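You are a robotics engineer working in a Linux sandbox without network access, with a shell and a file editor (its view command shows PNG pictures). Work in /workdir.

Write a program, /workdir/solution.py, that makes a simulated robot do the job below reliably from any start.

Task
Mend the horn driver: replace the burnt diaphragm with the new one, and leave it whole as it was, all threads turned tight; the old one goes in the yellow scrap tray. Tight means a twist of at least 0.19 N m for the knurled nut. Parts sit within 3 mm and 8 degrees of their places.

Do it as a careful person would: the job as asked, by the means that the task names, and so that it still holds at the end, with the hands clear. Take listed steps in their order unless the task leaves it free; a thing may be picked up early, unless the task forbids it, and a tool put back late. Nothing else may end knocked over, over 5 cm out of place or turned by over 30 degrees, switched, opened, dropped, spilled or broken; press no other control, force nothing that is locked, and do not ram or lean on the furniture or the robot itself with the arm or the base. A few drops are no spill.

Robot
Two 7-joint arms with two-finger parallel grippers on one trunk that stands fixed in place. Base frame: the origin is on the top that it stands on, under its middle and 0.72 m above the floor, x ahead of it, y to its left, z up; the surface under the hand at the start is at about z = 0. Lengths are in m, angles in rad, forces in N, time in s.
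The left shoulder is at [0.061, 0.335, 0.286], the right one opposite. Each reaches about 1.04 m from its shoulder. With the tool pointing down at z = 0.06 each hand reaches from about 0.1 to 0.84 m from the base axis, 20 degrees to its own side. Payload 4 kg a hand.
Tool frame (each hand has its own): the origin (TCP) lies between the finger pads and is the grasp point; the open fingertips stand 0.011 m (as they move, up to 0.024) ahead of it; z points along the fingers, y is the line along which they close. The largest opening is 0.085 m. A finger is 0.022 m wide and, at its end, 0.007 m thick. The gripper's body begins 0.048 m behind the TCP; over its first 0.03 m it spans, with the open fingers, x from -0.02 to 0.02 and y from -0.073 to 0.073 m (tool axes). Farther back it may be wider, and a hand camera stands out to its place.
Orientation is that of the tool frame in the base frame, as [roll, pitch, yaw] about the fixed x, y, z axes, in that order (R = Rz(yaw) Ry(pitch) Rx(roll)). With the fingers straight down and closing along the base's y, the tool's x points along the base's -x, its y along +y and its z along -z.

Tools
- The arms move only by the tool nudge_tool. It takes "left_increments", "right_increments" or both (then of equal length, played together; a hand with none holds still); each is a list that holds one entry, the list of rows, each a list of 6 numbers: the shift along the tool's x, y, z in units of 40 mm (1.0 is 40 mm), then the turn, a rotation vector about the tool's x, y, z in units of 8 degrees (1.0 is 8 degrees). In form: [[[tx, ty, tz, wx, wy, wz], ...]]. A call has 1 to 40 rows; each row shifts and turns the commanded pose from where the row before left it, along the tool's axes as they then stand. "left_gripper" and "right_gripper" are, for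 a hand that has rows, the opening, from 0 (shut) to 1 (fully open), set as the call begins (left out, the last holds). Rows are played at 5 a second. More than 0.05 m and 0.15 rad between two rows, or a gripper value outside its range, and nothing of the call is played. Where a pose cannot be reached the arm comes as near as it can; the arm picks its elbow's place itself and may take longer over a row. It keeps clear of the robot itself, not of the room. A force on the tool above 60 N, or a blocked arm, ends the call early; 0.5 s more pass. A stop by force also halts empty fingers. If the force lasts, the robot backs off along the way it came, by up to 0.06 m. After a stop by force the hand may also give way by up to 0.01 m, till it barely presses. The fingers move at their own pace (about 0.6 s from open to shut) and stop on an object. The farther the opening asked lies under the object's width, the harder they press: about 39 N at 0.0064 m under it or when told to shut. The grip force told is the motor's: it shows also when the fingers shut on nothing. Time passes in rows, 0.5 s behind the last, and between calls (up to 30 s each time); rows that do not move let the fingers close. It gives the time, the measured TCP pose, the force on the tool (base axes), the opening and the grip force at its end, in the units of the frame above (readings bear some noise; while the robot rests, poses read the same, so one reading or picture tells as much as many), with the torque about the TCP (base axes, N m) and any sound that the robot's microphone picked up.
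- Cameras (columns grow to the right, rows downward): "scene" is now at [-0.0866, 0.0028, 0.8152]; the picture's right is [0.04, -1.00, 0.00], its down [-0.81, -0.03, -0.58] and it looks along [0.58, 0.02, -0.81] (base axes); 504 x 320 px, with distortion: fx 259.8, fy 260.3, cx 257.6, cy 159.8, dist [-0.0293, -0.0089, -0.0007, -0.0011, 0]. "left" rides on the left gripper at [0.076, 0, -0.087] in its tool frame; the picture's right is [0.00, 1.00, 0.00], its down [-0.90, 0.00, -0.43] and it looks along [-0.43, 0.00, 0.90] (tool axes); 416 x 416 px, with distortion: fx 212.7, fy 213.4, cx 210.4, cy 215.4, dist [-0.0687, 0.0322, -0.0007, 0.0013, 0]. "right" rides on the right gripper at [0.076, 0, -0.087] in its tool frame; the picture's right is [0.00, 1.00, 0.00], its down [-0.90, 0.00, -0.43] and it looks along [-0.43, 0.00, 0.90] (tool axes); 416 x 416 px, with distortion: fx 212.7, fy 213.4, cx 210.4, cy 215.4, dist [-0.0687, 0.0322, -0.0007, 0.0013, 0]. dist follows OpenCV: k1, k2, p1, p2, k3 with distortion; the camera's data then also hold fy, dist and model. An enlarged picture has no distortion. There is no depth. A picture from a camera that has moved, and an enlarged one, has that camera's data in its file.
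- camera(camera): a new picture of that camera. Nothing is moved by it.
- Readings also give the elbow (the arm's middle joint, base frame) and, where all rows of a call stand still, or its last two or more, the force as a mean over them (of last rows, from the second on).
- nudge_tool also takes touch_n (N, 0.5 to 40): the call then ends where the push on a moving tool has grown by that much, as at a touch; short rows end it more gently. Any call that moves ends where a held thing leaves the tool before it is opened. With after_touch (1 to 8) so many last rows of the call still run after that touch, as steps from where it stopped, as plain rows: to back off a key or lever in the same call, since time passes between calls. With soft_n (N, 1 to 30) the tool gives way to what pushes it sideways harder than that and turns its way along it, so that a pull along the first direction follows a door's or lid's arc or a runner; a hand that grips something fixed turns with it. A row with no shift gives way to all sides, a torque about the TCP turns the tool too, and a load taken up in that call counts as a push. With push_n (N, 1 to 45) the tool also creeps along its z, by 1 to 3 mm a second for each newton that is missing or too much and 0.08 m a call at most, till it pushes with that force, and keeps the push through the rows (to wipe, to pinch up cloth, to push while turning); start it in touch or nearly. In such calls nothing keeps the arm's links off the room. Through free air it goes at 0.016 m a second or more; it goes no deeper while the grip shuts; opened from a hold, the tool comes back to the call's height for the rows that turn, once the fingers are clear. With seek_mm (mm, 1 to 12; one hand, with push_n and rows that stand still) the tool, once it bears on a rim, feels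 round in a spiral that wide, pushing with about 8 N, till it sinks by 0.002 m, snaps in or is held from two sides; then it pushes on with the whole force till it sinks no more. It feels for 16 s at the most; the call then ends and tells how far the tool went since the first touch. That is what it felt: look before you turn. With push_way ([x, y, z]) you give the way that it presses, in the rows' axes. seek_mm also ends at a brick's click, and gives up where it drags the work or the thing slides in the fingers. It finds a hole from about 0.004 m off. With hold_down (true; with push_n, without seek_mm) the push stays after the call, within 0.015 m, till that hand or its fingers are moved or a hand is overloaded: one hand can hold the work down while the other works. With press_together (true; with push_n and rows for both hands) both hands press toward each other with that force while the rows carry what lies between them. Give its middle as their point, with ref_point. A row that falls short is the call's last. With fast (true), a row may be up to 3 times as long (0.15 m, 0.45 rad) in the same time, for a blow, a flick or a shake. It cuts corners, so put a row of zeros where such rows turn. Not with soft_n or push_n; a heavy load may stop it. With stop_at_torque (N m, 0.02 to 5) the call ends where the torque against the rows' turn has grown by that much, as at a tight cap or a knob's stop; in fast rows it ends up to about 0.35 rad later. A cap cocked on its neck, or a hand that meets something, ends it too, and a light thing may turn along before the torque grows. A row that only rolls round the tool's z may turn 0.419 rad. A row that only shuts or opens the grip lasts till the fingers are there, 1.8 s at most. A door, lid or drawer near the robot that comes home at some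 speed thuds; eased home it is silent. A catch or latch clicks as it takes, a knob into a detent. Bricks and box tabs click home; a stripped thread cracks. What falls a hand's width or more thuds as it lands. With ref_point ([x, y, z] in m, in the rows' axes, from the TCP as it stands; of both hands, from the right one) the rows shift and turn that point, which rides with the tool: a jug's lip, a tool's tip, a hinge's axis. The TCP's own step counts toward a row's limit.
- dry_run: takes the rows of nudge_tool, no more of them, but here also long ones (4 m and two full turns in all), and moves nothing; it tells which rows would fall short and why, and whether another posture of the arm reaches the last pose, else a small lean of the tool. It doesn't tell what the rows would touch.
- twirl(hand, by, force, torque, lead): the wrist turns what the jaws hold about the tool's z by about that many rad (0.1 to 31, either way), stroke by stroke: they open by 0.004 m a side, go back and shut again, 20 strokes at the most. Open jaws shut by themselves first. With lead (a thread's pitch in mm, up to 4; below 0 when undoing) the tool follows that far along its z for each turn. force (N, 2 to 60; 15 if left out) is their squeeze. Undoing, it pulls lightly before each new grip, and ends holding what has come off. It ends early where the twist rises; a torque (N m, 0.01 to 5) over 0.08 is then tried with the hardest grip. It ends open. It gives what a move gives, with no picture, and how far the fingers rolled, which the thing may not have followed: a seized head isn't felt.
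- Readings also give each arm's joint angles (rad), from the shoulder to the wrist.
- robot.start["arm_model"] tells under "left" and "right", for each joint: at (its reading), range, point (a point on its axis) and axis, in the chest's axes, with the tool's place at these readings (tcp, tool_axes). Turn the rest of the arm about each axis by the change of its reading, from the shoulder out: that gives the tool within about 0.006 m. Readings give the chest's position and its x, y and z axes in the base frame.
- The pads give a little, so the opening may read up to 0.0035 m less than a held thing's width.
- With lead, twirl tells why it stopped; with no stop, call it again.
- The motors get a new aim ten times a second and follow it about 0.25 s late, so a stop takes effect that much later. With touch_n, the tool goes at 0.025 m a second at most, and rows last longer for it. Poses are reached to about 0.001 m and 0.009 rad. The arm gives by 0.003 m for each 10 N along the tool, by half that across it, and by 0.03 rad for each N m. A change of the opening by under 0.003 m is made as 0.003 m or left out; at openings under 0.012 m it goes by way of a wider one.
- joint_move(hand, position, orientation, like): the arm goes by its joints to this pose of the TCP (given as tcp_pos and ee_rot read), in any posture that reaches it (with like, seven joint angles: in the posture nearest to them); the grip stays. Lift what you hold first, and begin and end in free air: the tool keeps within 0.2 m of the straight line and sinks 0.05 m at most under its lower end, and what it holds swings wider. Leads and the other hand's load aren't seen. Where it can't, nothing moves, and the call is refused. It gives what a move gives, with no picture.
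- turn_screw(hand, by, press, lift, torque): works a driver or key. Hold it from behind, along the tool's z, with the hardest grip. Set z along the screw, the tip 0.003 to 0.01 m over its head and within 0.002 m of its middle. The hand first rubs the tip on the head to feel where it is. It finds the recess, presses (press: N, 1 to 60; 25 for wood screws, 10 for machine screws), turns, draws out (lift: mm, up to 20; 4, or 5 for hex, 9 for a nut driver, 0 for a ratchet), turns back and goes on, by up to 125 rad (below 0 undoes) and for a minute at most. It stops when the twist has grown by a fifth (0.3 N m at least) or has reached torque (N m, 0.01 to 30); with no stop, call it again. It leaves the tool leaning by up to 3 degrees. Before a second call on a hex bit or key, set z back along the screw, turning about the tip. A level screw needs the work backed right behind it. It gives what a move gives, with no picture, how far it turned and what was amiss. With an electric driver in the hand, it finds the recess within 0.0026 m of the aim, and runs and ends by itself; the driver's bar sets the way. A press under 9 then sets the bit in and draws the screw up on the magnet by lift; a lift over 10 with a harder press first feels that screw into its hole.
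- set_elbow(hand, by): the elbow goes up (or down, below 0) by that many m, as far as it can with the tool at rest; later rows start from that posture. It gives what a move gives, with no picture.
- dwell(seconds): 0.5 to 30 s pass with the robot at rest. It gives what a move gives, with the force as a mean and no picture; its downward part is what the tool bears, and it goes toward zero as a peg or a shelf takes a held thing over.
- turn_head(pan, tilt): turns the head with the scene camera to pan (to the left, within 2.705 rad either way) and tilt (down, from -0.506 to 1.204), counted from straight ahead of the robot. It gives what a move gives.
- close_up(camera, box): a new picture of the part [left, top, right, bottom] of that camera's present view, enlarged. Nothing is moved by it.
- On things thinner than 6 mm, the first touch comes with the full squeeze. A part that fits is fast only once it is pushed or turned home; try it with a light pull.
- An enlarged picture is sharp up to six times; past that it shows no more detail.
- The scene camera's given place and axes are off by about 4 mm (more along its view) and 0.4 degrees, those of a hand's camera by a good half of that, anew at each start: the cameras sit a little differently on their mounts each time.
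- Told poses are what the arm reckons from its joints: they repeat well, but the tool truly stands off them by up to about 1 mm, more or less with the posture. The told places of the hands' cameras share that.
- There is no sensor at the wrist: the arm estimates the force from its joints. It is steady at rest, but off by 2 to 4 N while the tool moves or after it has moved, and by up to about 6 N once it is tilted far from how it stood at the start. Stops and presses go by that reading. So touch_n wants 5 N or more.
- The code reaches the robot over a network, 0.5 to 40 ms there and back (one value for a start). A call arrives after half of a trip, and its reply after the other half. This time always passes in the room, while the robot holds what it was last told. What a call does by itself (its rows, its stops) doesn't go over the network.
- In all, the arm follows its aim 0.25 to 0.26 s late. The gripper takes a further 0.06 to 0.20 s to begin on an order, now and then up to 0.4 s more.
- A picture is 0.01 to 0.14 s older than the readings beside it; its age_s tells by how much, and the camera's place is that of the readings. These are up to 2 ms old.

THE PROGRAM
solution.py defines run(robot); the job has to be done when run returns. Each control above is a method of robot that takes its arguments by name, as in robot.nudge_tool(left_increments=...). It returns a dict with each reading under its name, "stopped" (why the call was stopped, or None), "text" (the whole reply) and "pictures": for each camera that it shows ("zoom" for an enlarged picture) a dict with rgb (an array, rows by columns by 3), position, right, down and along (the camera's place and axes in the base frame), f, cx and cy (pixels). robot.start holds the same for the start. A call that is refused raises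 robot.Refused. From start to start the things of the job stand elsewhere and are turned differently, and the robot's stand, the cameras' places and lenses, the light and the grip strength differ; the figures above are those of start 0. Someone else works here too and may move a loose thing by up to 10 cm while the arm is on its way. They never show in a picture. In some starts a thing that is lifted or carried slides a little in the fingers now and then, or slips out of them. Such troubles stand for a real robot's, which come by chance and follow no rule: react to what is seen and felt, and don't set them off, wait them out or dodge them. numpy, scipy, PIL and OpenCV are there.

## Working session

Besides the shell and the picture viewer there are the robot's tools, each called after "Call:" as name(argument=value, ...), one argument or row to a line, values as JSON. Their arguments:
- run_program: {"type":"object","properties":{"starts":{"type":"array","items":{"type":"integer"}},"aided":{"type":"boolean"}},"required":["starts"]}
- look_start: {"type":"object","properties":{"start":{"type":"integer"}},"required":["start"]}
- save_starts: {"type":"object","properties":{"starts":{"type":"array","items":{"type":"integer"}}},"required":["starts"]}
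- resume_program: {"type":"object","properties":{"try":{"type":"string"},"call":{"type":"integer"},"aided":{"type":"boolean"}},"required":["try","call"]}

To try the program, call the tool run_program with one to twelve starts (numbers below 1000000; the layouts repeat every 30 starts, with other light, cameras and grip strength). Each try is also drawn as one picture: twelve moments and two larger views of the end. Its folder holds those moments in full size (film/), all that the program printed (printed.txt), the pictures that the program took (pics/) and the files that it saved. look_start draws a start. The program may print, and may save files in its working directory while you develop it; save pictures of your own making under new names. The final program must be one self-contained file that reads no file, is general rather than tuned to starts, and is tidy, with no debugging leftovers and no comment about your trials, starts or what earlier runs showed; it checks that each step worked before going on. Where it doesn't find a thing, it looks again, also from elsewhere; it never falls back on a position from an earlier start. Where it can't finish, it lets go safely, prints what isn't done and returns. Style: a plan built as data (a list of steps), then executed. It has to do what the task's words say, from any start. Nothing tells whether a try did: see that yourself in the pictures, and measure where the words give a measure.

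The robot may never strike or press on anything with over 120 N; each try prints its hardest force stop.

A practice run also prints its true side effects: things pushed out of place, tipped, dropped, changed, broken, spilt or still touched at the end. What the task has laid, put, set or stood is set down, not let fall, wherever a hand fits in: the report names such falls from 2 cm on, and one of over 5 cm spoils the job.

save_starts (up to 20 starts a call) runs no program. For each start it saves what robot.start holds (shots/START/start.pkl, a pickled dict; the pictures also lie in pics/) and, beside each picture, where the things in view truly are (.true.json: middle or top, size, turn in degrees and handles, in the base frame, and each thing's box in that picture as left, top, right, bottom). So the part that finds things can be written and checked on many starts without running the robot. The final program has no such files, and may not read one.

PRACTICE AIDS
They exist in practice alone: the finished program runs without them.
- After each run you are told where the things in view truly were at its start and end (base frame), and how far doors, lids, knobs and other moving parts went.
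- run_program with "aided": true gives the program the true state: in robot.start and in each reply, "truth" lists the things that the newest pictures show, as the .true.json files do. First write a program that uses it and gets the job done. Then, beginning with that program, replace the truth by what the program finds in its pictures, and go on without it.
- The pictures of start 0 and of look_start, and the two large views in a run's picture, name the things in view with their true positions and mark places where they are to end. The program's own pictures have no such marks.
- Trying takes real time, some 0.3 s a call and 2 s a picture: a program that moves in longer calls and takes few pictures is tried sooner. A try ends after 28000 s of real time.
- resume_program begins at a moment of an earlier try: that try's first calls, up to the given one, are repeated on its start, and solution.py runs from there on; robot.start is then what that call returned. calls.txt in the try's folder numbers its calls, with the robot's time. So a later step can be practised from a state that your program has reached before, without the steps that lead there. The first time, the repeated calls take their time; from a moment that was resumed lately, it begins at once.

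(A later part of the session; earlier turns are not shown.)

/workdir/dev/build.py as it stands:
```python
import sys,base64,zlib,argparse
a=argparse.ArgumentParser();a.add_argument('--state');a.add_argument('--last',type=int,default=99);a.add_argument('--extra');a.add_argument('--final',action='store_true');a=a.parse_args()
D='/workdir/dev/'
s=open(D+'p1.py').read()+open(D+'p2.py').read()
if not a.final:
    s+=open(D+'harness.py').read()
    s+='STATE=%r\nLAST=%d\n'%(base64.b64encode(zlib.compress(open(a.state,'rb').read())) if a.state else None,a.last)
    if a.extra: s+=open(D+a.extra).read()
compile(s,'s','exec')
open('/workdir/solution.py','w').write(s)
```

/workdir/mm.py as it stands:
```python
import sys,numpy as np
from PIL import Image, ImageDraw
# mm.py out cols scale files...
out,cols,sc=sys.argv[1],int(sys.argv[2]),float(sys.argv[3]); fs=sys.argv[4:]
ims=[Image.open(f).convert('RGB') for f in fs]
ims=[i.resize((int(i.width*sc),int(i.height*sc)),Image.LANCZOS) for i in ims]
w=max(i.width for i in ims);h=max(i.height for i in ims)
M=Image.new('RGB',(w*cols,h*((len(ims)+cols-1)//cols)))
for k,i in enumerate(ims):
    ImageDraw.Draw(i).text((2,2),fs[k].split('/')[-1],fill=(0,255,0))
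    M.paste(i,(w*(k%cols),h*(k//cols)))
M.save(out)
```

Call:
run_program(
  starts=[30000,31051,32133,33214,34326,35437,36518,37603,38714,39826,40912,42023],
)

```text
start 30000: the program ran to its end; ended at 876 s after 530 calls; force stops 0; side effects: none; picture: runs/027_start30000/film.png
truly, at the start (base frame, m): diaphragm middle [0.374, -0.027, 0.019], turned -13.0 degrees; fibre spacer middle [0.515, -0.07, 0.064], turned 0.0 degrees; driver cover middle [0.515, -0.07, 0.081], turned 0.0 degrees; knurled nut middle [0.472, -0.07, 0.083], turned 0.0 degrees; knurled nut middle [0.558, -0.07, 0.083], turned 0.0 degrees; burnt diaphragm middle [0.515, -0.07, 0.059], turned 0.0 degrees; yellow scrap tray top [0.64, 0.038, 0.016], turned 0.0 degrees; driver leaflet middle [0.521, 0.269, 0.133], turned -7.0 degrees; driver magnet middle [0.515, -0.07, 0.051], turned 0.0 degrees; driver job board middle [0.515, -0.04, 0.006], turned 0.0 degrees; scrap tray middle [0.64, 0.038, 0.024], turned 0.0 degrees; teal t-shirt middle [0.138, 0.162, 0.026], its own corners (two of the hem, then the upper outer ends) [[0.19, 0.268, 0.002], [0.095, 0.174, 0.002], [0.126, 0.171, 0.006], [0.227, 0.206, 0.001]], the middle of its top edge [0.123, 0.096, 0.004], 22% lying open
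truly, at the end (base frame, m): diaphragm middle [0.514, -0.07, 0.059], turned 0.0 degrees; fibre spacer middle [0.514, -0.07, 0.064], turned 0.0 degrees; driver cover middle [0.514, -0.07, 0.081], turned 0.0 degrees; knurled nut middle [0.472, -0.07, 0.083], turned 16.0 degrees; knurled nut middle [0.558, -0.071, 0.083], turned 12.0 degrees; burnt diaphragm middle [0.639, 0.04, 0.023], turned 0.0 degrees; yellow scrap tray top [0.64, 0.039, 0.016], turned 0.0 degrees; driver magnet middle [0.515, -0.071, 0.051], turned 0.0 degrees; driver job board middle [0.515, -0.04, 0.006], turned 0.0 degrees; scrap tray middle [0.64, 0.039, 0.024], turned 0.0 degrees; driver leaflet middle [0.521, 0.269, 0.133], turned -7.0 degrees
lay_aside cover: the cover is not in the fingers
The driver is mended and the burnt diaphragm is in the scrap tray.

start 31051: the program ran to its end; ended at 850 s after 503 calls; force stops 0; side effects: none; picture: runs/027_start31051/film.png
truly, at the start (base frame, m): diaphragm middle [0.427, 0.106, 0.016], turned 176.0 degrees; fibre spacer middle [0.515, -0.07, 0.064], turned 0.0 degrees; driver cover middle [0.515, -0.07, 0.081], turned 0.0 degrees; knurled nut middle [0.472, -0.07, 0.083], turned 0.0 degrees; knurled nut middle [0.558, -0.07, 0.083], turned 0.0 degrees; burnt diaphragm middle [0.515, -0.07, 0.059], turned 0.0 degrees; yellow scrap tray top [0.64, 0.038, 0.016], turned 0.0 degrees; driver leaflet middle [0.536, 0.269, 0.133], turned 2.0 degrees; driver magnet middle [0.515, -0.07, 0.051], turned 0.0 degrees; scrap tray middle [0.64, 0.038, 0.024], turned 0.0 degrees; driver job board middle [0.515, -0.04, 0.006], turned 0.0 degrees
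truly, at the end (base frame, m): diaphragm middle [0.514, -0.07, 0.059], turned 179.0 degrees; fibre spacer middle [0.515, -0.07, 0.064], turned 0.0 degrees; driver cover middle [0.515, -0.07, 0.081], turned -1.0 degrees; knurled nut middle [0.472, -0.07, 0.083], turned 17.0 degrees; knurled nut middle [0.558, -0.071, 0.083], turned 15.0 degrees; burnt diaphragm middle [0.64, 0.039, 0.023], turned 0.0 degrees; yellow scrap tray top [0.64, 0.038, 0.016], turned 0.0 degrees; driver magnet middle [0.515, -0.071, 0.051], turned -1.0 degrees; driver job board middle [0.515, -0.04, 0.006], turned 0.0 degrees; scrap tray middle [0.64, 0.038, 0.024], turned 0.0 degrees; driver leaflet middle [0.536, 0.269, 0.133], turned 2.0 degrees
The driver is mended and the burnt diaphragm is in the scrap tray.

start 32133: the program ran to its end; ended at 820 s after 497 calls; force stops 0; side effects: none; picture: runs/027_start32133/film.png
truly, at the start (base frame, m): diaphragm middle [0.46, 0.069, 0.019], turned 64.0 degrees; fibre spacer middle [0.515, -0.07, 0.064], turned 0.0 degrees; driver cover middle [0.515, -0.07, 0.081], turned 0.0 degrees; knurled nut middle [0.472, -0.07, 0.083], turned 0.0 degrees; knurled nut middle [0.558, -0.07, 0.083], turned 0.0 degrees; burnt diaphragm middle [0.515, -0.07, 0.059], turned 0.0 degrees; yellow scrap tray top [0.64, 0.038, 0.016], turned 0.0 degrees; driver leaflet middle [0.505, 0.268, 0.133], turned -5.0 degrees; driver magnet middle [0.515, -0.07, 0.051], turned 0.0 degrees; driver job board middle [0.515, -0.04, 0.006], turned 0.0 degrees; scrap tray middle [0.64, 0.038, 0.024], turned 0.0 degrees; teal t-shirt middle [0.138, 0.163, 0.026], its own corners (two of the hem, then the upper outer ends) [[0.19, 0.269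, 0.002], [0.095, 0.174, 0.002], [0.126, 0.171, 0.006], [0.227, 0.206, 0.001]], the middle of its top edge [0.123, 0.096, 0.004], 22% lying open
truly, at the end (base frame, m): diaphragm middle [0.516, -0.071, 0.059], turned 180.0 degrees; fibre spacer middle [0.514, -0.071, 0.064], turned 0.0 degrees; driver cover middle [0.515, -0.071, 0.081], turned 0.0 degrees; knurled nut middle [0.472, -0.071, 0.083], turned 13.0 degrees; knurled nut middle [0.558, -0.071, 0.083], turned 13.0 degrees; burnt diaphragm middle [0.643, 0.039, 0.023], turned 0.0 degrees; yellow scrap tray top [0.64, 0.038, 0.016], turned 0.0 degrees; driver magnet middle [0.515, -0.071, 0.051], turned 0.0 degrees; driver job board middle [0.515, -0.04, 0.006], turned 0.0 degrees; scrap tray middle [0.64, 0.038, 0.024], turned 0.0 degrees; driver leaflet middle [0.505, 0.268, 0.133], turned -5.0 degrees
The driver is mended and the burnt diaphragm is in the scrap tray.

start 33214: the program ran to its end; ended at 815 s after 498 calls; force stops 0; side effects: none; picture: runs/027_start33214/film.png
truly, at the start (base frame, m): diaphragm middle [0.227, 0.13, 0.019], turned 45.0 degrees; fibre spacer middle [0.23, -0.015, 0.064], turned -90.0 degrees; driver cover middle [0.23, -0.015, 0.081], turned -90.0 degrees; knurled nut middle [0.23, 0.028, 0.083], turned -90.0 degrees; knurled nut middle [0.23, -0.058, 0.083], turned -90.0 degrees; burnt diaphragm middle [0.23, -0.015, 0.059], turned -90.0 degrees; yellow scrap tray top [0.338, -0.14, 0.016], turned -90.0 degrees; driver leaflet middle [0.586, -0.071, 0.133], turned -89.0 degrees; scrap tray middle [0.338, -0.14, 0.024], turned -90.0 degrees; teal t-shirt middle [0.462, 0.362, 0.026], its own corners (two of the hem, then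 the upper outer ends) [[0.568, 0.31, 0.002], [0.474, 0.405, 0.002], [0.471, 0.374, 0.006], [0.506, 0.273, 0.001]], the middle of its top edge [0.396, 0.377, 0.004], 22% lying open; driver magnet middle [0.23, -0.015, 0.051], turned -90.0 degrees; driver job board middle [0.26, -0.015, 0.006], turned -90.0 degrees; yellow duster middle [0.401, -0.411, 0.017], its own corners [[0.402, -0.505, 0.001], [0.387, -0.399, 0.001], [0.468, -0.315, 0.001], [0.467, -0.492, 0.001]], 30% lying open
truly, at the end (base frame, m): diaphragm middle [0.23, -0.015, 0.059], turned 90.0 degrees; fibre spacer middle [0.23, -0.015, 0.064], turned -91.0 degrees; driver cover middle [0.23, -0.015, 0.081], turned -90.0 degrees; knurled nut middle [0.23, 0.028, 0.083], turned -81.0 degrees; knurled nut middle [0.23, -0.058, 0.083], turned -109.0 degrees; burnt diaphragm middle [0.34, -0.141, 0.023], turned -90.0 degrees; yellow scrap tray top [0.339, -0.14, 0.016], turned -90.0 degrees; driver magnet middle [0.23, -0.015, 0.051], turned -90.0 degrees; driver job board middle [0.26, -0.015, 0.006], turned -90.0 degrees; scrap tray middle [0.339, -0.14, 0.024], turned -90.0 degrees; driver leaflet middle [0.586, -0.071, 0.133], turned -89.0 degrees; teal t-shirt middle [0.462, 0.362, 0.026], its own corners (two of the hem, then the upper outer ends) [[0.568, 0.31, 0.002], [0.474, 0.405, 0.002], [0.471, 0.374, 0.006], [0.506, 0.273, 0.001]], the middle of its top edge [0.396, 0.377, 0.004], 22% lying open
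The driver is mended and the burnt diaphragm is in the scrap tray.

start 34326: the program ran to its end; ended at 64 s after 123 calls; force stops 0; side effects: none; picture: runs/027_start34326/film.png
truly, at the start (base frame, m): diaphragm middle [0.398, -0.119, 0.019], turned 92.0 degrees; fibre spacer middle [0.515, -0.07, 0.064], turned 0.0 degrees; driver cover middle [0.515, -0.07, 0.081], turned 0.0 degrees; knurled nut middle [0.472, -0.07, 0.083], turned 0.0 degrees; knurled nut middle [0.558, -0.07, 0.083], turned 0.0 degrees; burnt diaphragm middle [0.515, -0.07, 0.059], turned 0.0 degrees; yellow scrap tray top [0.64, 0.038, 0.016], turned 0.0 degrees; driver leaflet middle [0.545, 0.277, 0.133], turned 1.0 degrees; driver magnet middle [0.515, -0.07, 0.051], turned 0.0 degrees; driver job board middle [0.515, -0.04, 0.006], turned 0.0 degrees; scrap tray middle [0.64, 0.038, 0.024], turned 0.0 degrees; teal t-shirt middle [0.138, 0.163, 0.026], its own corners (two of the hem, then the upper outer ends) [[0.19, 0.269, 0.002], [0.095, 0.174, 0.002], [0.126, 0.171, 0.006], [0.227, 0.206, 0.001]], the middle of its top edge [0.123, 0.096, 0.004], 22% lying open
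truly, at the end (base frame, m): diaphragm middle [0.398, -0.119, 0.019], turned 92.0 degrees; fibre spacer middle [0.515, -0.07, 0.064], turned 0.0 degrees; driver cover middle [0.515, -0.07, 0.081], turned 0.0 degrees; knurled nut middle [0.472, -0.07, 0.083], turned 0.0 degrees; knurled nut middle [0.558, -0.07, 0.083], turned 0.0 degrees; burnt diaphragm middle [0.515, -0.07, 0.059], turned 0.0 degrees; yellow scrap tray top [0.64, 0.038, 0.016], turned 0.0 degrees; driver magnet middle [0.515, -0.07, 0.051], turned 0.0 degrees; driver job board middle [0.515, -0.04, 0.006], turned 0.0 degrees; scrap tray middle [0.64, 0.038, 0.024], turned 0.0 degrees; driver leaflet middle [0.545, 0.277, 0.133], turned 1.0 degrees
survey: the hand did not get where it was sent
survey: the hand did not get where it was sent
survey: the hand did not get where it was sent
survey: the hand did not get where it was sent
survey: the hand did not get where it was sent
survey: the hand did not get where it was sent
survey: the hand did not get where it was sent
survey: the hand did not get where it was sent
Not done: survey; calibrate; lay_aside near nut; lay_aside far nut; lay_aside cover; lay_aside spacer; scrap burnt diaphragm; put_on new diaphragm; put_on spacer; put_on cover; screw_on far nut; screw_on near nut; tighten far nut; tighten near nut; withdraw

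start 35437: the program ran to its end; ended at 861 s after 524 calls; force stops 0; side effects: none; picture: runs/027_start35437/film.png
truly, at the start (base frame, m): diaphragm middle [0.344, 0.068, 0.019], turned 174.0 degrees; fibre spacer middle [0.515, -0.07, 0.064], turned 0.0 degrees; driver cover middle [0.515, -0.07, 0.081], turned 0.0 degrees; knurled nut middle [0.472, -0.07, 0.083], turned 0.0 degrees; knurled nut middle [0.558, -0.07, 0.083], turned 0.0 degrees; burnt diaphragm middle [0.515, -0.07, 0.059], turned 0.0 degrees; yellow scrap tray top [0.64, 0.038, 0.016], turned 0.0 degrees; driver magnet middle [0.515, -0.07, 0.051], turned 0.0 degrees; driver leaflet middle [0.56, 0.264, 0.133], turned -1.0 degrees; teal t-shirt middle [0.138, 0.163, 0.026], its own corners (two of the hem, then the upper outer ends) [[0.19, 0.269, 0.002], [0.095, 0.174, 0.002], [0.126, 0.171, 0.006], [0.227, 0.206, 0.001]], the middle of its top edge [0.123, 0.096, 0.004], 22% lying open; driver job board middle [0.515, -0.04, 0.006], turned 0.0 degrees
truly, at the end (base frame, m): diaphragm middle [0.516, -0.071, 0.059], turned 180.0 degrees; fibre spacer middle [0.515, -0.07, 0.064], turned 0.0 degrees; driver cover middle [0.515, -0.07, 0.081], turned 0.0 degrees; knurled nut middle [0.472, -0.071, 0.083], turned 14.0 degrees; knurled nut middle [0.558, -0.071, 0.083], turned 13.0 degrees; burnt diaphragm middle [0.644, 0.04, 0.023], turned 0.0 degrees; yellow scrap tray top [0.64, 0.039, 0.016], turned 0.0 degrees; driver magnet middle [0.515, -0.071, 0.051], turned 0.0 degrees; driver job board middle [0.515, -0.04, 0.006], turned 0.0 degrees; scrap tray middle [0.64, 0.039, 0.024], turned 0.0 degrees; driver leaflet middle [0.56, 0.264, 0.133], turned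 -1.0 degrees
put_on spacer: the spacer is not in the fingers
The driver is mended and the burnt diaphragm is in the scrap tray.

start 36518: the program ran to its end; ended at 845 s after 515 calls; force stops 0; side effects: none; picture: runs/027_start36518/film.png
truly, at the start (base frame, m): diaphragm middle [0.482, 0.056, 0.019], turned 156.0 degrees; fibre spacer middle [0.515, -0.07, 0.064], turned 0.0 degrees; driver cover middle [0.515, -0.07, 0.081], turned 0.0 degrees; knurled nut middle [0.472, -0.07, 0.083], turned 0.0 degrees; knurled nut middle [0.558, -0.07, 0.083], turned 0.0 degrees; burnt diaphragm middle [0.515, -0.07, 0.059], turned 0.0 degrees; yellow scrap tray top [0.64, 0.038, 0.016], turned 0.0 degrees; driver leaflet middle [0.518, 0.272, 0.133], turned 5.0 degrees; driver magnet middle [0.515, -0.07, 0.051], turned 0.0 degrees; driver job board middle [0.515, -0.04, 0.006], turned 0.0 degrees; scrap tray middle [0.64, 0.038, 0.024], turned 0.0 degrees; teal t-shirt middle [0.138, 0.162, 0.026], its own corners (two of the hem, then the upper outer ends) [[0.19, 0.268, 0.002], [0.095, 0.174, 0.002], [0.126, 0.171, 0.006], [0.227, 0.206, 0.001]], the middle of its top edge [0.123, 0.096, 0.004], 22% lying open
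truly, at the end (base frame, m): diaphragm middle [0.516, -0.071, 0.059], turned 180.0 degrees; fibre spacer middle [0.514, -0.071, 0.064], turned 0.0 degrees; driver cover middle [0.514, -0.071, 0.081], turned 0.0 degrees; knurled nut middle [0.472, -0.071, 0.083], turned 9.0 degrees; knurled nut middle [0.558, -0.072, 0.083], turned 13.0 degrees; burnt diaphragm middle [0.641, 0.038, 0.023], turned 0.0 degrees; yellow scrap tray top [0.64, 0.037, 0.016], turned 0.0 degrees; driver magnet middle [0.515, -0.071, 0.051], turned 0.0 degrees; driver job board middle [0.515, -0.041, 0.006], turned 0.0 degrees; scrap tray middle [0.64, 0.037, 0.024], turned 0.0 degrees; driver leaflet middle [0.518, 0.272, 0.133], turned 5.0 degrees
The driver is mended and the burnt diaphragm is in the scrap tray.

start 37603: the program ran to its end; ended at 808 s after 504 calls; force stops 0; side effects: none; picture: runs/027_start37603/film.png
truly, at the start (base frame, m): diaphragm middle [0.265, 0.168, 0.019], turned -122.0 degrees; fibre spacer middle [0.23, -0.015, 0.064], turned -90.0 degrees; driver cover middle [0.23, -0.015, 0.081], turned -90.0 degrees; knurled nut middle [0.23, 0.028, 0.083], turned -90.0 degrees; knurled nut middle [0.23, -0.058, 0.083], turned -90.0 degrees; burnt diaphragm middle [0.23, -0.015, 0.059], turned -90.0 degrees; yellow scrap tray top [0.338, -0.14, 0.016], turned -90.0 degrees; driver leaflet middle [0.557, -0.051, 0.133], turned -93.0 degrees; yellow duster middle [0.401, -0.411, 0.017], its own corners [[0.402, -0.505, 0.001], [0.387, -0.399, 0.001], [0.468, -0.315, 0.001], [0.467, -0.492, 0.001]], 30% lying open; scrap tray middle [0.338, -0.14, 0.024], turned -90.0 degrees; teal t-shirt middle [0.462, 0.362, 0.026], its own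 corners (two of the hem, then the upper outer ends) [[0.568, 0.31, 0.002], [0.474, 0.405, 0.002], [0.471, 0.374, 0.006], [0.506, 0.273, 0.001]], the middle of its top edge [0.396, 0.377, 0.004], 22% lying open; driver magnet middle [0.23, -0.015, 0.051], turned -90.0 degrees; driver job board middle [0.26, -0.015, 0.006], turned -90.0 degrees
truly, at the end (base frame, m): diaphragm middle [0.231, -0.015, 0.059], turned -90.0 degrees; fibre spacer middle [0.231, -0.015, 0.064], turned -90.0 degrees; driver cover middle [0.23, -0.015, 0.081], turned -90.0 degrees; knurled nut middle [0.231, 0.028, 0.083], turned -71.0 degrees; knurled nut middle [0.23, -0.058, 0.083], turned -101.0 degrees; burnt diaphragm middle [0.34, -0.141, 0.023], turned -90.0 degrees; yellow scrap tray top [0.339, -0.14, 0.016], turned -90.0 degrees; driver magnet middle [0.23, -0.015, 0.051], turned -90.0 degrees; driver job board middle [0.26, -0.015, 0.006], turned -90.0 degrees; scrap tray middle [0.339, -0.14, 0.024], turned -90.0 degrees; driver leaflet middle [0.557, -0.051, 0.133], turned -93.0 degrees; teal t-shirt middle [0.462, 0.362, 0.026], its own corners (two of the hem, then the upper outer ends) [[0.568, 0.31, 0.002], [0.474, 0.405, 0.002], [0.471, 0.374, 0.006], [0.506, 0.273, 0.001]], the middle of its top edge [0.396, 0.377, 0.004], 22% lying open
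The driver is mended and the burnt diaphragm is in the scrap tray.

start 38714: the program ran to its end; ended at 841 s after 515 calls; force stops 0; side effects: none; picture: runs/027_start38714/film.png
truly, at the start (base frame, m): diaphragm middle [0.474, 0.102, 0.017], turned 15.0 degrees; fibre spacer middle [0.515, -0.07, 0.064], turned 0.0 degrees; driver cover middle [0.515, -0.07, 0.081], turned 0.0 degrees; knurled nut middle [0.472, -0.07, 0.083], turned 0.0 degrees; knurled nut middle [0.558, -0.07, 0.083], turned 0.0 degrees; burnt diaphragm middle [0.515, -0.07, 0.059], turned 0.0 degrees; yellow scrap tray top [0.64, 0.038, 0.016], turned 0.0 degrees; driver leaflet middle [0.539, 0.281, 0.133], turned 1.0 degrees; driver magnet middle [0.515, -0.07, 0.051], turned 0.0 degrees; driver job board middle [0.515, -0.04, 0.006], turned 0.0 degrees; scrap tray middle [0.64, 0.038, 0.024], turned 0.0 degrees; teal t-shirt middle [0.138, 0.162, 0.026], its own corners (two of the hem, then the upper outer ends) [[0.19, 0.268, 0.002], [0.095, 0.174, 0.002], [0.126, 0.171, 0.006], [0.227, 0.206, 0.001]], the middle of its top edge [0.123, 0.096, 0.004], 22% lying open
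truly, at the end (base frame, m): diaphragm middle [0.515, -0.071, 0.059], turned 180.0 degrees; fibre spacer middle [0.515, -0.071, 0.064], turned -1.0 degrees; driver cover middle [0.515, -0.071, 0.081], turned 0.0 degrees; knurled nut middle [0.472, -0.071, 0.083], turned 17.0 degrees; knurled nut middle [0.558, -0.072, 0.083], turned 17.0 degrees; burnt diaphragm middle [0.641, 0.037, 0.023], turned 1.0 degrees; yellow scrap tray top [0.64, 0.037, 0.016], turned 0.0 degrees; driver magnet middle [0.515, -0.071, 0.051], turned -1.0 degrees; driver job board middle [0.515, -0.041, 0.006], turned 0.0 degrees; scrap tray middle [0.64, 0.037, 0.024], turned 0.0 degrees; driver leaflet middle [0.539, 0.281, 0.133], turned 1.0 degrees
The driver is mended and the burnt diaphragm is in the scrap tray.

start 39826: the program ran to its end; ended at 844 s after 513 calls; force stops 0; side effects: none; picture: runs/027_start39826/film.png
truly, at the start (base frame, m): diaphragm middle [0.487, 0.073, 0.019], turned -36.0 degrees; fibre spacer middle [0.515, -0.07, 0.064], turned 0.0 degrees; driver cover middle [0.515, -0.07, 0.081], turned 0.0 degrees; knurled nut middle [0.472, -0.07, 0.083], turned 0.0 degrees; knurled nut middle [0.558, -0.07, 0.083], turned 0.0 degrees; burnt diaphragm middle [0.515, -0.07, 0.059], turned 0.0 degrees; yellow scrap tray top [0.64, 0.038, 0.016], turned 0.0 degrees; driver leaflet middle [0.511, 0.283, 0.133], turned 3.0 degrees; driver magnet middle [0.515, -0.07, 0.051], turned 0.0 degrees; driver job board middle [0.515, -0.04, 0.006], turned 0.0 degrees; scrap tray middle [0.64, 0.038, 0.024], turned 0.0 degrees; teal t-shirt middle [0.138, 0.162, 0.026], its own corners (two of the hem, then the upper outer ends) [[0.19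, 0.268, 0.002], [0.095, 0.174, 0.002], [0.126, 0.171, 0.006], [0.227, 0.206, 0.001]], the middle of its top edge [0.123, 0.096, 0.004], 22% lying open
truly, at the end (base frame, m): diaphragm middle [0.515, -0.07, 0.059], turned -1.0 degrees; fibre spacer middle [0.515, -0.07, 0.064], turned -1.0 degrees; driver cover middle [0.514, -0.07, 0.081], turned -1.0 degrees; knurled nut middle [0.472, -0.07, 0.083], turned 8.0 degrees; knurled nut middle [0.558, -0.071, 0.083], turned 4.0 degrees; burnt diaphragm middle [0.642, 0.038, 0.023], turned -1.0 degrees; yellow scrap tray top [0.64, 0.038, 0.016], turned 0.0 degrees; driver magnet middle [0.515, -0.071, 0.051], turned -1.0 degrees; driver job board middle [0.515, -0.04, 0.006], turned 0.0 degrees; scrap tray middle [0.64, 0.038, 0.024], turned 0.0 degrees; driver leaflet middle [0.511, 0.283, 0.133], turned 3.0 degrees
lay_aside cover: the cover is not in the fingers
The driver is mended and the burnt diaphragm is in the scrap tray.

start 40912: the program ran to its end; ended at 855 s after 530 calls; force stops 0; side effects: none; picture: runs/027_start40912/film.png
truly, at the start (base frame, m): diaphragm middle [0.402, 0.069, 0.019], turned 176.0 degrees; fibre spacer middle [0.515, -0.07, 0.064], turned 0.0 degrees; driver cover middle [0.515, -0.07, 0.081], turned 0.0 degrees; knurled nut middle [0.472, -0.07, 0.083], turned 0.0 degrees; knurled nut middle [0.558, -0.07, 0.083], turned 0.0 degrees; burnt diaphragm middle [0.515, -0.07, 0.059], turned 0.0 degrees; yellow scrap tray top [0.64, 0.038, 0.016], turned 0.0 degrees; driver leaflet middle [0.554, 0.279, 0.133], turned 2.0 degrees; driver magnet middle [0.515, -0.07, 0.051], turned 0.0 degrees; driver job board middle [0.515, -0.04, 0.006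], turned 0.0 degrees; scrap tray middle [0.64, 0.038, 0.024], turned 0.0 degrees; teal t-shirt middle [0.138, 0.162, 0.026], its own corners (two of the hem, then the upper outer ends) [[0.19, 0.268, 0.002], [0.095, 0.174, 0.002], [0.126, 0.171, 0.006], [0.227, 0.206, 0.001]], the middle of its top edge [0.123, 0.096, 0.004], 22% lying open
truly, at the end (base frame, m): diaphragm middle [0.514, -0.072, 0.059], turned 179.0 degrees; fibre spacer middle [0.514, -0.07, 0.064], turned 0.0 degrees; driver cover middle [0.513, -0.071, 0.081], turned -1.0 degrees; knurled nut middle [0.471, -0.07, 0.083], turned 15.0 degrees; knurled nut middle [0.557, -0.071, 0.083], turned 14.0 degrees; burnt diaphragm middle [0.641, 0.038, 0.023], turned 0.0 degrees; yellow scrap tray top [0.64, 0.038, 0.016], turned 0.0 degrees; driver magnet middle [0.514, -0.071, 0.051], turned 0.0 degrees; driver job board middle [0.515, -0.04, 0.006], turned 0.0 degrees; scrap tray middle [0.64, 0.038, 0.024], turned 0.0 degrees; driver leaflet middle [0.554, 0.279, 0.133], turned 2.0 degrees
The driver is mended and the burnt diaphragm is in the scrap tray.

start 42023: the program ran to its end; ended at 826 s after 507 calls; force stops 0; side effects: none; picture: runs/027_start42023/film.png
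truly, at the start (base frame, m): diaphragm middle [0.373, -0.079, 0.019], turned -83.0 degrees; fibre spacer middle [0.515, -0.07, 0.064], turned 0.0 degrees; driver cover middle [0.515, -0.07, 0.081], turned 0.0 degrees; knurled nut middle [0.472, -0.07, 0.083], turned 0.0 degrees; knurled nut middle [0.558, -0.07, 0.083], turned 0.0 degrees; burnt diaphragm middle [0.515, -0.07, 0.059], turned 0.0 degrees; yellow scrap tray top [0.64, 0.038, 0.016], turned 0.0 degrees; driver leaflet middle [0.562, 0.29, 0.133], turned 0.0 degrees; driver magnet middle [0.515, -0.07, 0.051], turned 0.0 degrees; driver job board middle [0.515, -0.04, 0.006], turned 0.0 degrees; scrap tray middle [0.64, 0.038, 0.024], turned 0.0 degrees; teal t-shirt middle [0.138, 0.162, 0.026], its own corners (two of the hem, then the upper outer ends) [[0.19, 0.268, 0.002], [0.095, 0.174, 0.002], [0.126, 0.171, 0.006], [0.227, 0.206, 0.001]], the middle of its top edge [0.123, 0.096, 0.004], 22% lying open
truly, at the end (base frame, m): diaphragm middle [0.516, -0.07, 0.059], turned 180.0 degrees; fibre spacer middle [0.515, -0.071, 0.064], turned 0.0 degrees; driver cover middle [0.515, -0.071, 0.081], turned 0.0 degrees; knurled nut middle [0.473, -0.071, 0.083], turned 13.0 degrees; knurled nut middle [0.559, -0.071, 0.083], turned -40.0 degrees; burnt diaphragm middle [0.64, 0.038, 0.023], turned 0.0 degrees; yellow scrap tray top [0.64, 0.038, 0.016], turned 0.0 degrees; driver magnet middle [0.516, -0.071, 0.051], turned 0.0 degrees; driver job board middle [0.515, -0.041, 0.006], turned 0.0 degrees; scrap tray middle [0.64, 0.038, 0.024], turned 0.0 degrees; driver leaflet middle [0.562, 0.29, 0.133], turned 0.0 degrees
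The driver is mended and the burnt diaphragm is in the scrap tray.
```

```bash
cd /workdir; R=runs/027_start34326; sed -n 1,45p $R/calls.txt | tr '\n' ';'; ls $R/pics/*.png | head -30 | xargs -n1 basename | tr '\n' ' '; python3 mm.py /tmp/a.png 4 0.9 $(ls $R/pics/*.png | sed -n 4,19p)
```

```text
1 1.2 s turn_head;2 2.2 s dwell;3 2.2 s camera;4 2.3 s close_up;5 3.1 s close_up;6 3.2 s close_up;7 3.4 s close_up;8 3.5 s close_up;9 3.7 s close_up;10 3.8 s close_up;11 3.9 s close_up;12 4.6 s close_up;13 9.0 s nudge_tool;14 9.0 s camera;15 10.5 s set_elbow;16 13.7 s nudge_tool;17 14.6 s nudge_tool;18 15.6 s turn_head;19 16.6 s dwell;20 16.6 s camera;21 16.7 s close_up;22 17.3 s close_up;23 17.4 s close_up;24 17.5 s close_up;25 17.7 s close_up;26 17.8 s close_up;27 17.9 s close_up;28 18.0 s close_up;29 18.8 s close_up;30 19.6 s set_elbow;31 20.6 s nudge_tool;32 21.5 s nudge_tool;33 22.5 s turn_head;34 23.5 s dwell;35 23.5 s camera;36 23.5 s close_up;37 24.2 s close_up;38 24.4 s close_up;39 24.5 s close_up;40 24.6 s close_up;41 24.8 s close_up;42 24.9 s close_up;43 25.0 s close_up;44 25.5 s close_up;45 26.4 s set_elbow;000_left.png 000_right.png 000_scene.png 003_scene.png 004_zoom.png 005_zoom.png 006_zoom.png 007_zoom.png 008_zoom.png 009_zoom.png 010_zoom.png 011_zoom.png 012_zoom.png 015_right.png 022_scene.png 023_zoom.png 024_zoom.png 025_zoom.png 026_zoom.png 027_zoom.png 028_zoom.png 029_zoom.png 030_zoom.png 031_zoom.png 038_scene.png 039_zoom.png 040_zoom.png 041_zoom.png 042_zoom.png 043_zoom.png 
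```

View /tmp/a.png

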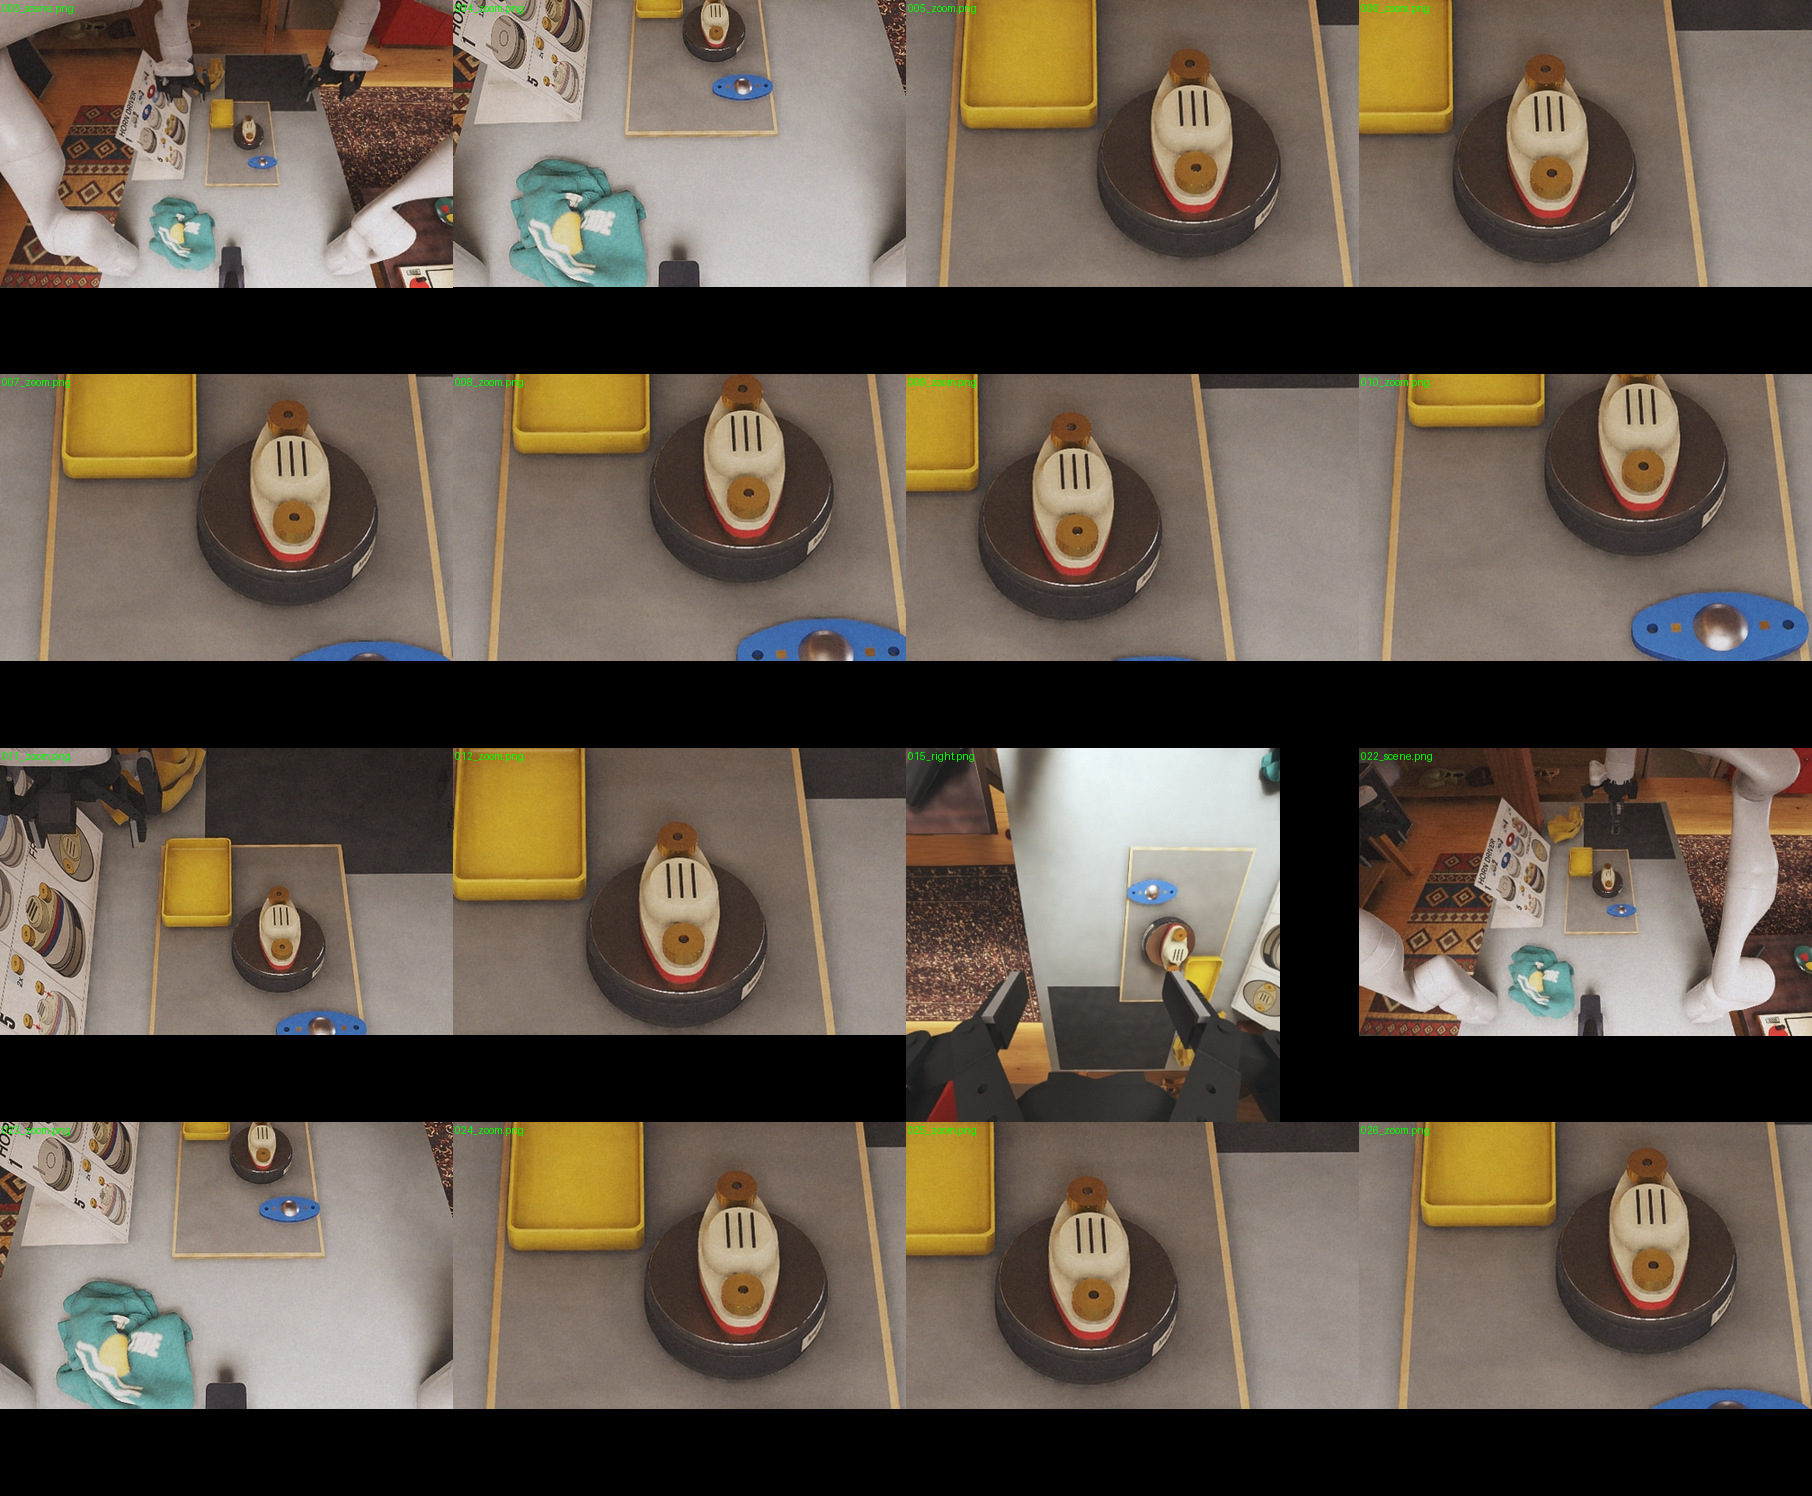

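View /workdir/runs/027_start34326/film.png

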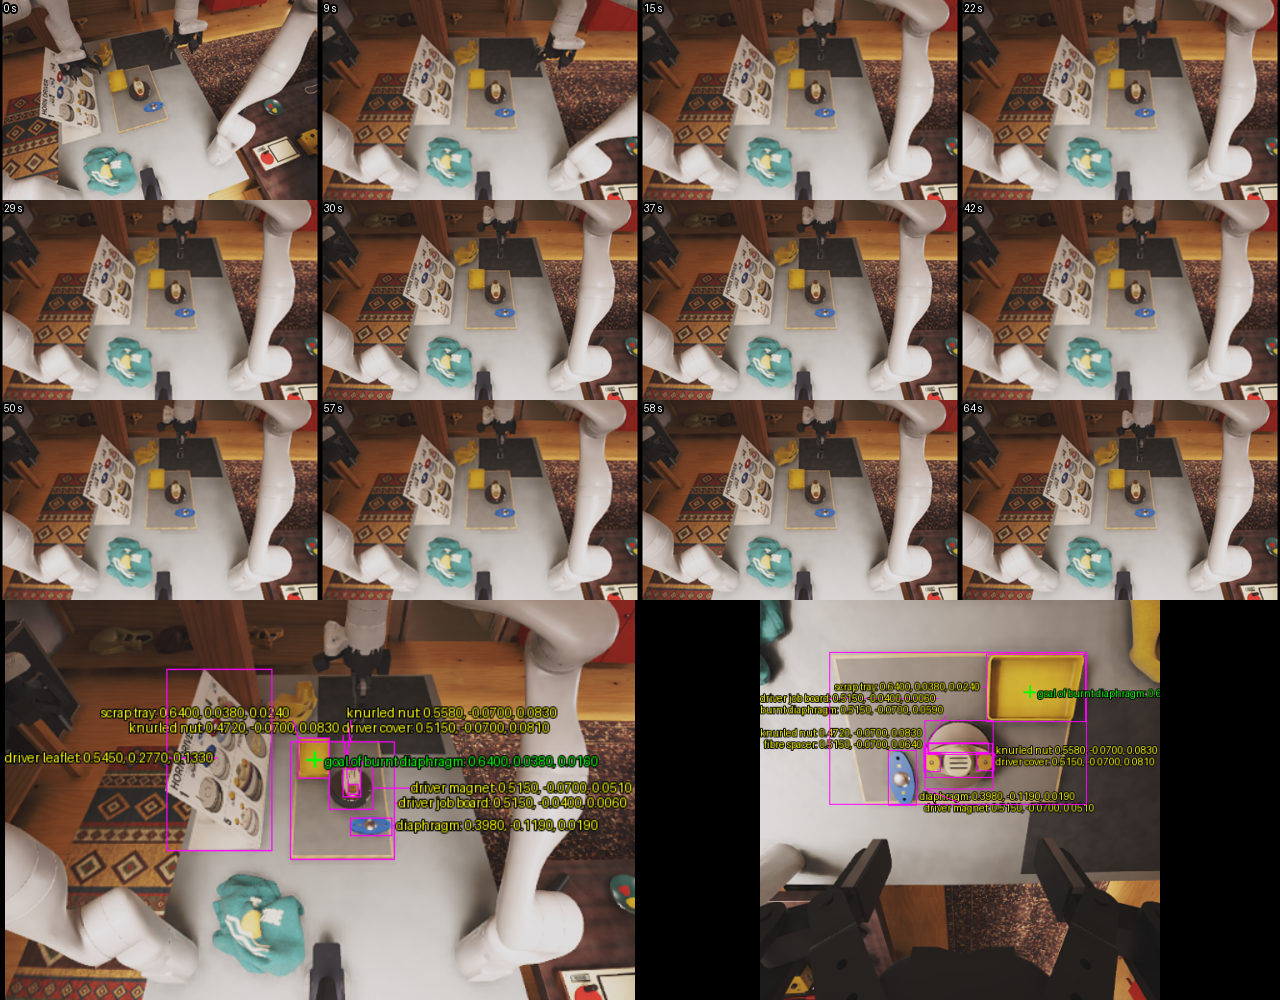

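```bash
cd /workdir/dev; python3 build.py --last 1
```

```text
(no output)
```

Call:
run_program(
  starts=[34326],
  aided=true,
)

```text
start 34326: the program ran to its end; ended at 62 s after 125 calls; force stops 0; side effects: none; picture: runs/028_start34326/film.png
truly, at the start (base frame, m): diaphragm middle [0.398, -0.119, 0.019], turned 92.0 degrees; fibre spacer middle [0.515, -0.07, 0.064], turned 0.0 degrees; driver cover middle [0.515, -0.07, 0.081], turned 0.0 degrees; knurled nut middle [0.472, -0.07, 0.083], turned 0.0 degrees; knurled nut middle [0.558, -0.07, 0.083], turned 0.0 degrees; burnt diaphragm middle [0.515, -0.07, 0.059], turned 0.0 degrees; yellow scrap tray top [0.64, 0.038, 0.016], turned 0.0 degrees; driver leaflet middle [0.545, 0.277, 0.133], turned 1.0 degrees; driver magnet middle [0.515, -0.07, 0.051], turned 0.0 degrees; driver job board middle [0.515, -0.04, 0.006], turned 0.0 degrees; scrap tray middle [0.64, 0.038, 0.024], turned 0.0 degrees; teal t-shirt middle [0.138, 0.163, 0.026], its own corners (two of the hem, then the upper outer ends) [[0.19, 0.269, 0.002], [0.095, 0.174, 0.002], [0.126, 0.171, 0.006], [0.227, 0.206, 0.001]], the middle of its top edge [0.123, 0.096, 0.004], 22% lying open
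truly, at the end (base frame, m): diaphragm middle [0.398, -0.119, 0.019], turned 92.0 degrees; fibre spacer middle [0.515, -0.07, 0.064], turned 0.0 degrees; driver cover middle [0.515, -0.07, 0.081], turned 0.0 degrees; knurled nut middle [0.472, -0.07, 0.083], turned 0.0 degrees; knurled nut middle [0.558, -0.07, 0.083], turned 0.0 degrees; burnt diaphragm middle [0.515, -0.07, 0.059], turned 0.0 degrees; yellow scrap tray top [0.64, 0.038, 0.016], turned 0.0 degrees; driver magnet middle [0.515, -0.07, 0.051], turned 0.0 degrees; driver job board middle [0.515, -0.04, 0.006], turned 0.0 degrees; scrap tray middle [0.64, 0.038, 0.024], turned 0.0 degrees; driver leaflet middle [0.545, 0.277, 0.133], turned 1.0 degrees
survey: the hand did not get where it was sent
survey: the hand did not get where it was sent
survey: the hand did not get where it was sent
survey: the hand did not get where it was sent
survey: the hand did not get where it was sent
survey: the hand did not get where it was sent
survey: the hand did not get where it was sent
survey: the hand did not get where it was sent
FAILED survey []
```

```bash
cd /workdir; grep -v "measure DRIVER.*None" runs/028_start34326/log.txt | cut -c1-300 | head -24
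```

```text
#0 0s STEP survey [] real 0
#12 2s   measure DRIVER (517.5 -67.5 90.0 y0.0 t0.0,0.0) -> (518.6 -67.3 89.1 y0.3 t0.0,-0.0) [0.87] [([0.515, -0.07], [0.012, 0.089], 0.0, 0)] cpu0.1
#13 9s     play 15 None  True (320.9 480.0 419.4 y-122.6 t-0.3,-0.1) gap85.0 [-1.6  2.2  0.8] [-0.26 -0.12 -0.07] F0.0  q7 -2.67 [0.05 0.33 0.71]
#15 10s   set_elbow [0.107, -0.3902, 0.7] [0.3871, -0.2481, 0.3644] [2.077, -0.195, 1.646, 1.644, 0.195, 1.484, 2.695]
#16 13s     play 9 85.0 {'fast': True} True (515.8 -72.0 330.8 y92.1 t-0.1,0.2) gap85.0 [-0.7 -0.6  2. ] [ 0.14 -0.24  0.1 ] F0.0  q7 0.51 [ 0.38 -0.34  0.56]
#16 13s PRINT survey: the hand did not get where it was sent
#17 14s     play 4 90.0  True (515.0 -73.6 340.1 y92.2 t-0.1,0.1) gap85.0 [ 0.4 -0.9  2.4] [ 0.13 -0.04  0.05] F0.0  q7 0.52 [ 0.38 -0.34  0.56]
#29 16s   measure DRIVER (517.5 -67.5 90.0 y0.0 t0.0,0.0) -> (518.5 -67.3 89.1 y0.3 t0.0,-0.0) [0.87] [([0.515, -0.07], [0.012, 0.089], 0.0, 0)] cpu0.1
#30 19s   set_elbow [0.3789, -0.343, 0.5609] [0.515, -0.0736, 0.34] [3.065, -0.874, 1.616, 1.087, 0.916, 1.841, 0.524]
#31 20s     play 3 85.0 {'fast': True} True (516.7 -72.6 338.4 y91.4 t0.2,0.4) gap85.0 [ 1.5 -0.5  1.7] [0.16 0.08 0.16] F0.1  q7 0.53 [ 0.37 -0.34  0.57]
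#31 20s PRINT survey: the hand did not get where it was sent
#32 21s     play 3 90.0  True (518.2 -74.4 345.5 y91.0 t0.3,1.0) gap85.0 [ 1.3 -1.9  1. ] [0.33 0.02 0.05] F0.1  q7 0.57 [ 0.36 -0.34  0.58]
#44 23s   measure DRIVER (517.5 -67.5 90.0 y0.0 t0.0,0.0) -> (518.6 -67.3 89.2 y0.3 t0.0,-0.0) [0.9] [([0.515, -0.07], [0.012, 0.089], 0.0, 0)] cpu0.1
#45 26s   set_elbow [0.36, -0.3429, 0.5811] [0.5176, -0.0745, 0.3457] [3.058, -0.808, 1.733, 1.082, 0.817, 1.777, 0.567]
#46 27s     play 3 85.0 {'fast': True} True (517.8 -71.2 337.4 y90.5 t0.5,0.5) gap85.0 [ 1.7 -3.   0.7] [0.59 0.06 0.2 ] F0.0  q7 0.49 [ 0.38 -0.34  0.56]
#46 27s PRINT survey: the hand did not get where it was sent
#47 28s     play 3 90.0  True (519.2 -72.9 345.3 y90.2 t0.5,1.0) gap85.0 [ 3.6 -2.1  0.8] [ 0.46  0.37 -0.05] F0.1  q7 0.49 [ 0.38 -0.34  0.56]
#59 30s   measure DRIVER (517.5 -67.5 90.0 y0.0 t0.0,0.0) -> (518.4 -67.3 89.3 y0.3 t0.0,-0.0) [0.88] [([0.515, -0.07], [0.012, 0.089], 0.0, 0)] cpu0.1
#60 32s   set_elbow [0.3731, -0.344, 0.567] [0.5194, -0.0731, 0.3454] [3.06, -0.855, 1.641, 1.075, 0.897, 1.822, 0.511]
#61 33s     play 3 85.0 {'fast': True} True (519.5 -72.2 341.9 y90.2 t0.5,0.9) gap85.0 [ 3.  -3.1  1.5] [0.45 0.2  0.05] F0.0  q7 0.52 [ 0.37 -0.34  0.57]
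#61 33s PRINT survey: the hand did not get where it was sent
#62 34s     play 4 90.0  True (520.9 -73.2 347.1 y89.7 t0.5,1.0) gap85.0 [ 3.6 -2.8  0.4] [0.47 0.44 0.14] F0.2  q7 0.52 [ 0.37 -0.34  0.57]
#74 36s   measure DRIVER (517.5 -67.5 90.0 y0.0 t0.0,0.0) -> (518.4 -67.3 89.3 y0.3 t0.0,-0.0) [0.87] [([0.515, -0.07], [0.012, 0.089], 0.0, 0)] cpu0.0
#75 39s   set_elbow [0.37, -0.3418, 0.5699] [0.5209, -0.0732, 0.3472] [3.063, -0.843, 1.667, 1.065, 0.88, 1.815, 0.52]
```

Call:
save_starts(
  starts=[50001,50102,50203,50304,50405,50506,50607,50708,50809,50910,51011,51112,51213,51314,51415,51516,51617,51718,51819,34326],
)

```text
shots/50001: start.pkl, pics/000_scene.true.json, pics/000_right.true.json, pics/000_left.true.json
shots/50102: start.pkl, pics/000_scene.true.json, pics/000_right.true.json, pics/000_left.true.json
shots/50203: start.pkl, pics/000_scene.true.json, pics/000_right.true.json, pics/000_left.true.json
shots/50304: start.pkl, pics/000_scene.true.json, pics/000_right.true.json, pics/000_left.true.json
shots/50405: start.pkl, pics/000_scene.true.json, pics/000_right.true.json, pics/000_left.true.json
shots/50506: start.pkl, pics/000_scene.true.json, pics/000_right.true.json, pics/000_left.true.json
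shots/50607: start.pkl, pics/000_scene.true.json, pics/000_right.true.json, pics/000_left.true.json
shots/50708: start.pkl, pics/000_scene.true.json, pics/000_right.true.json, pics/000_left.true.json
shots/50809: start.pkl, pics/000_scene.true.json, pics/000_right.true.json, pics/000_left.true.json
shots/50910: start.pkl, pics/000_scene.true.json, pics/000_right.true.json, pics/000_left.true.json
shots/51011: start.pkl, pics/000_scene.true.json, pics/000_right.true.json, pics/000_left.true.json
shots/51112: start.pkl, pics/000_scene.true.json, pics/000_right.true.json, pics/000_left.true.json
shots/51213: start.pkl, pics/000_scene.true.json, pics/000_right.true.json, pics/000_left.true.json
shots/51314: start.pkl, pics/000_scene.true.json, pics/000_right.true.json, pics/000_left.true.json
shots/51415: start.pkl, pics/000_scene.true.json, pics/000_right.true.json, pics/000_left.true.json
shots/51516: start.pkl, pics/000_scene.true.json, pics/000_right.true.json, pics/000_left.true.json
shots/51617: start.pkl, pics/000_scene.true.json, pics/000_right.true.json, pics/000_left.true.json
shots/51718: start.pkl, pics/000_scene.true.json, pics/000_right.true.json, pics/000_left.true.json
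shots/51819: start.pkl, pics/000_scene.true.json, pics/000_right.true.json, pics/000_left.true.json
shots/34326: start.pkl, pics/000_scene.true.json, pics/000_right.true.json, pics/000_left.true.json
```

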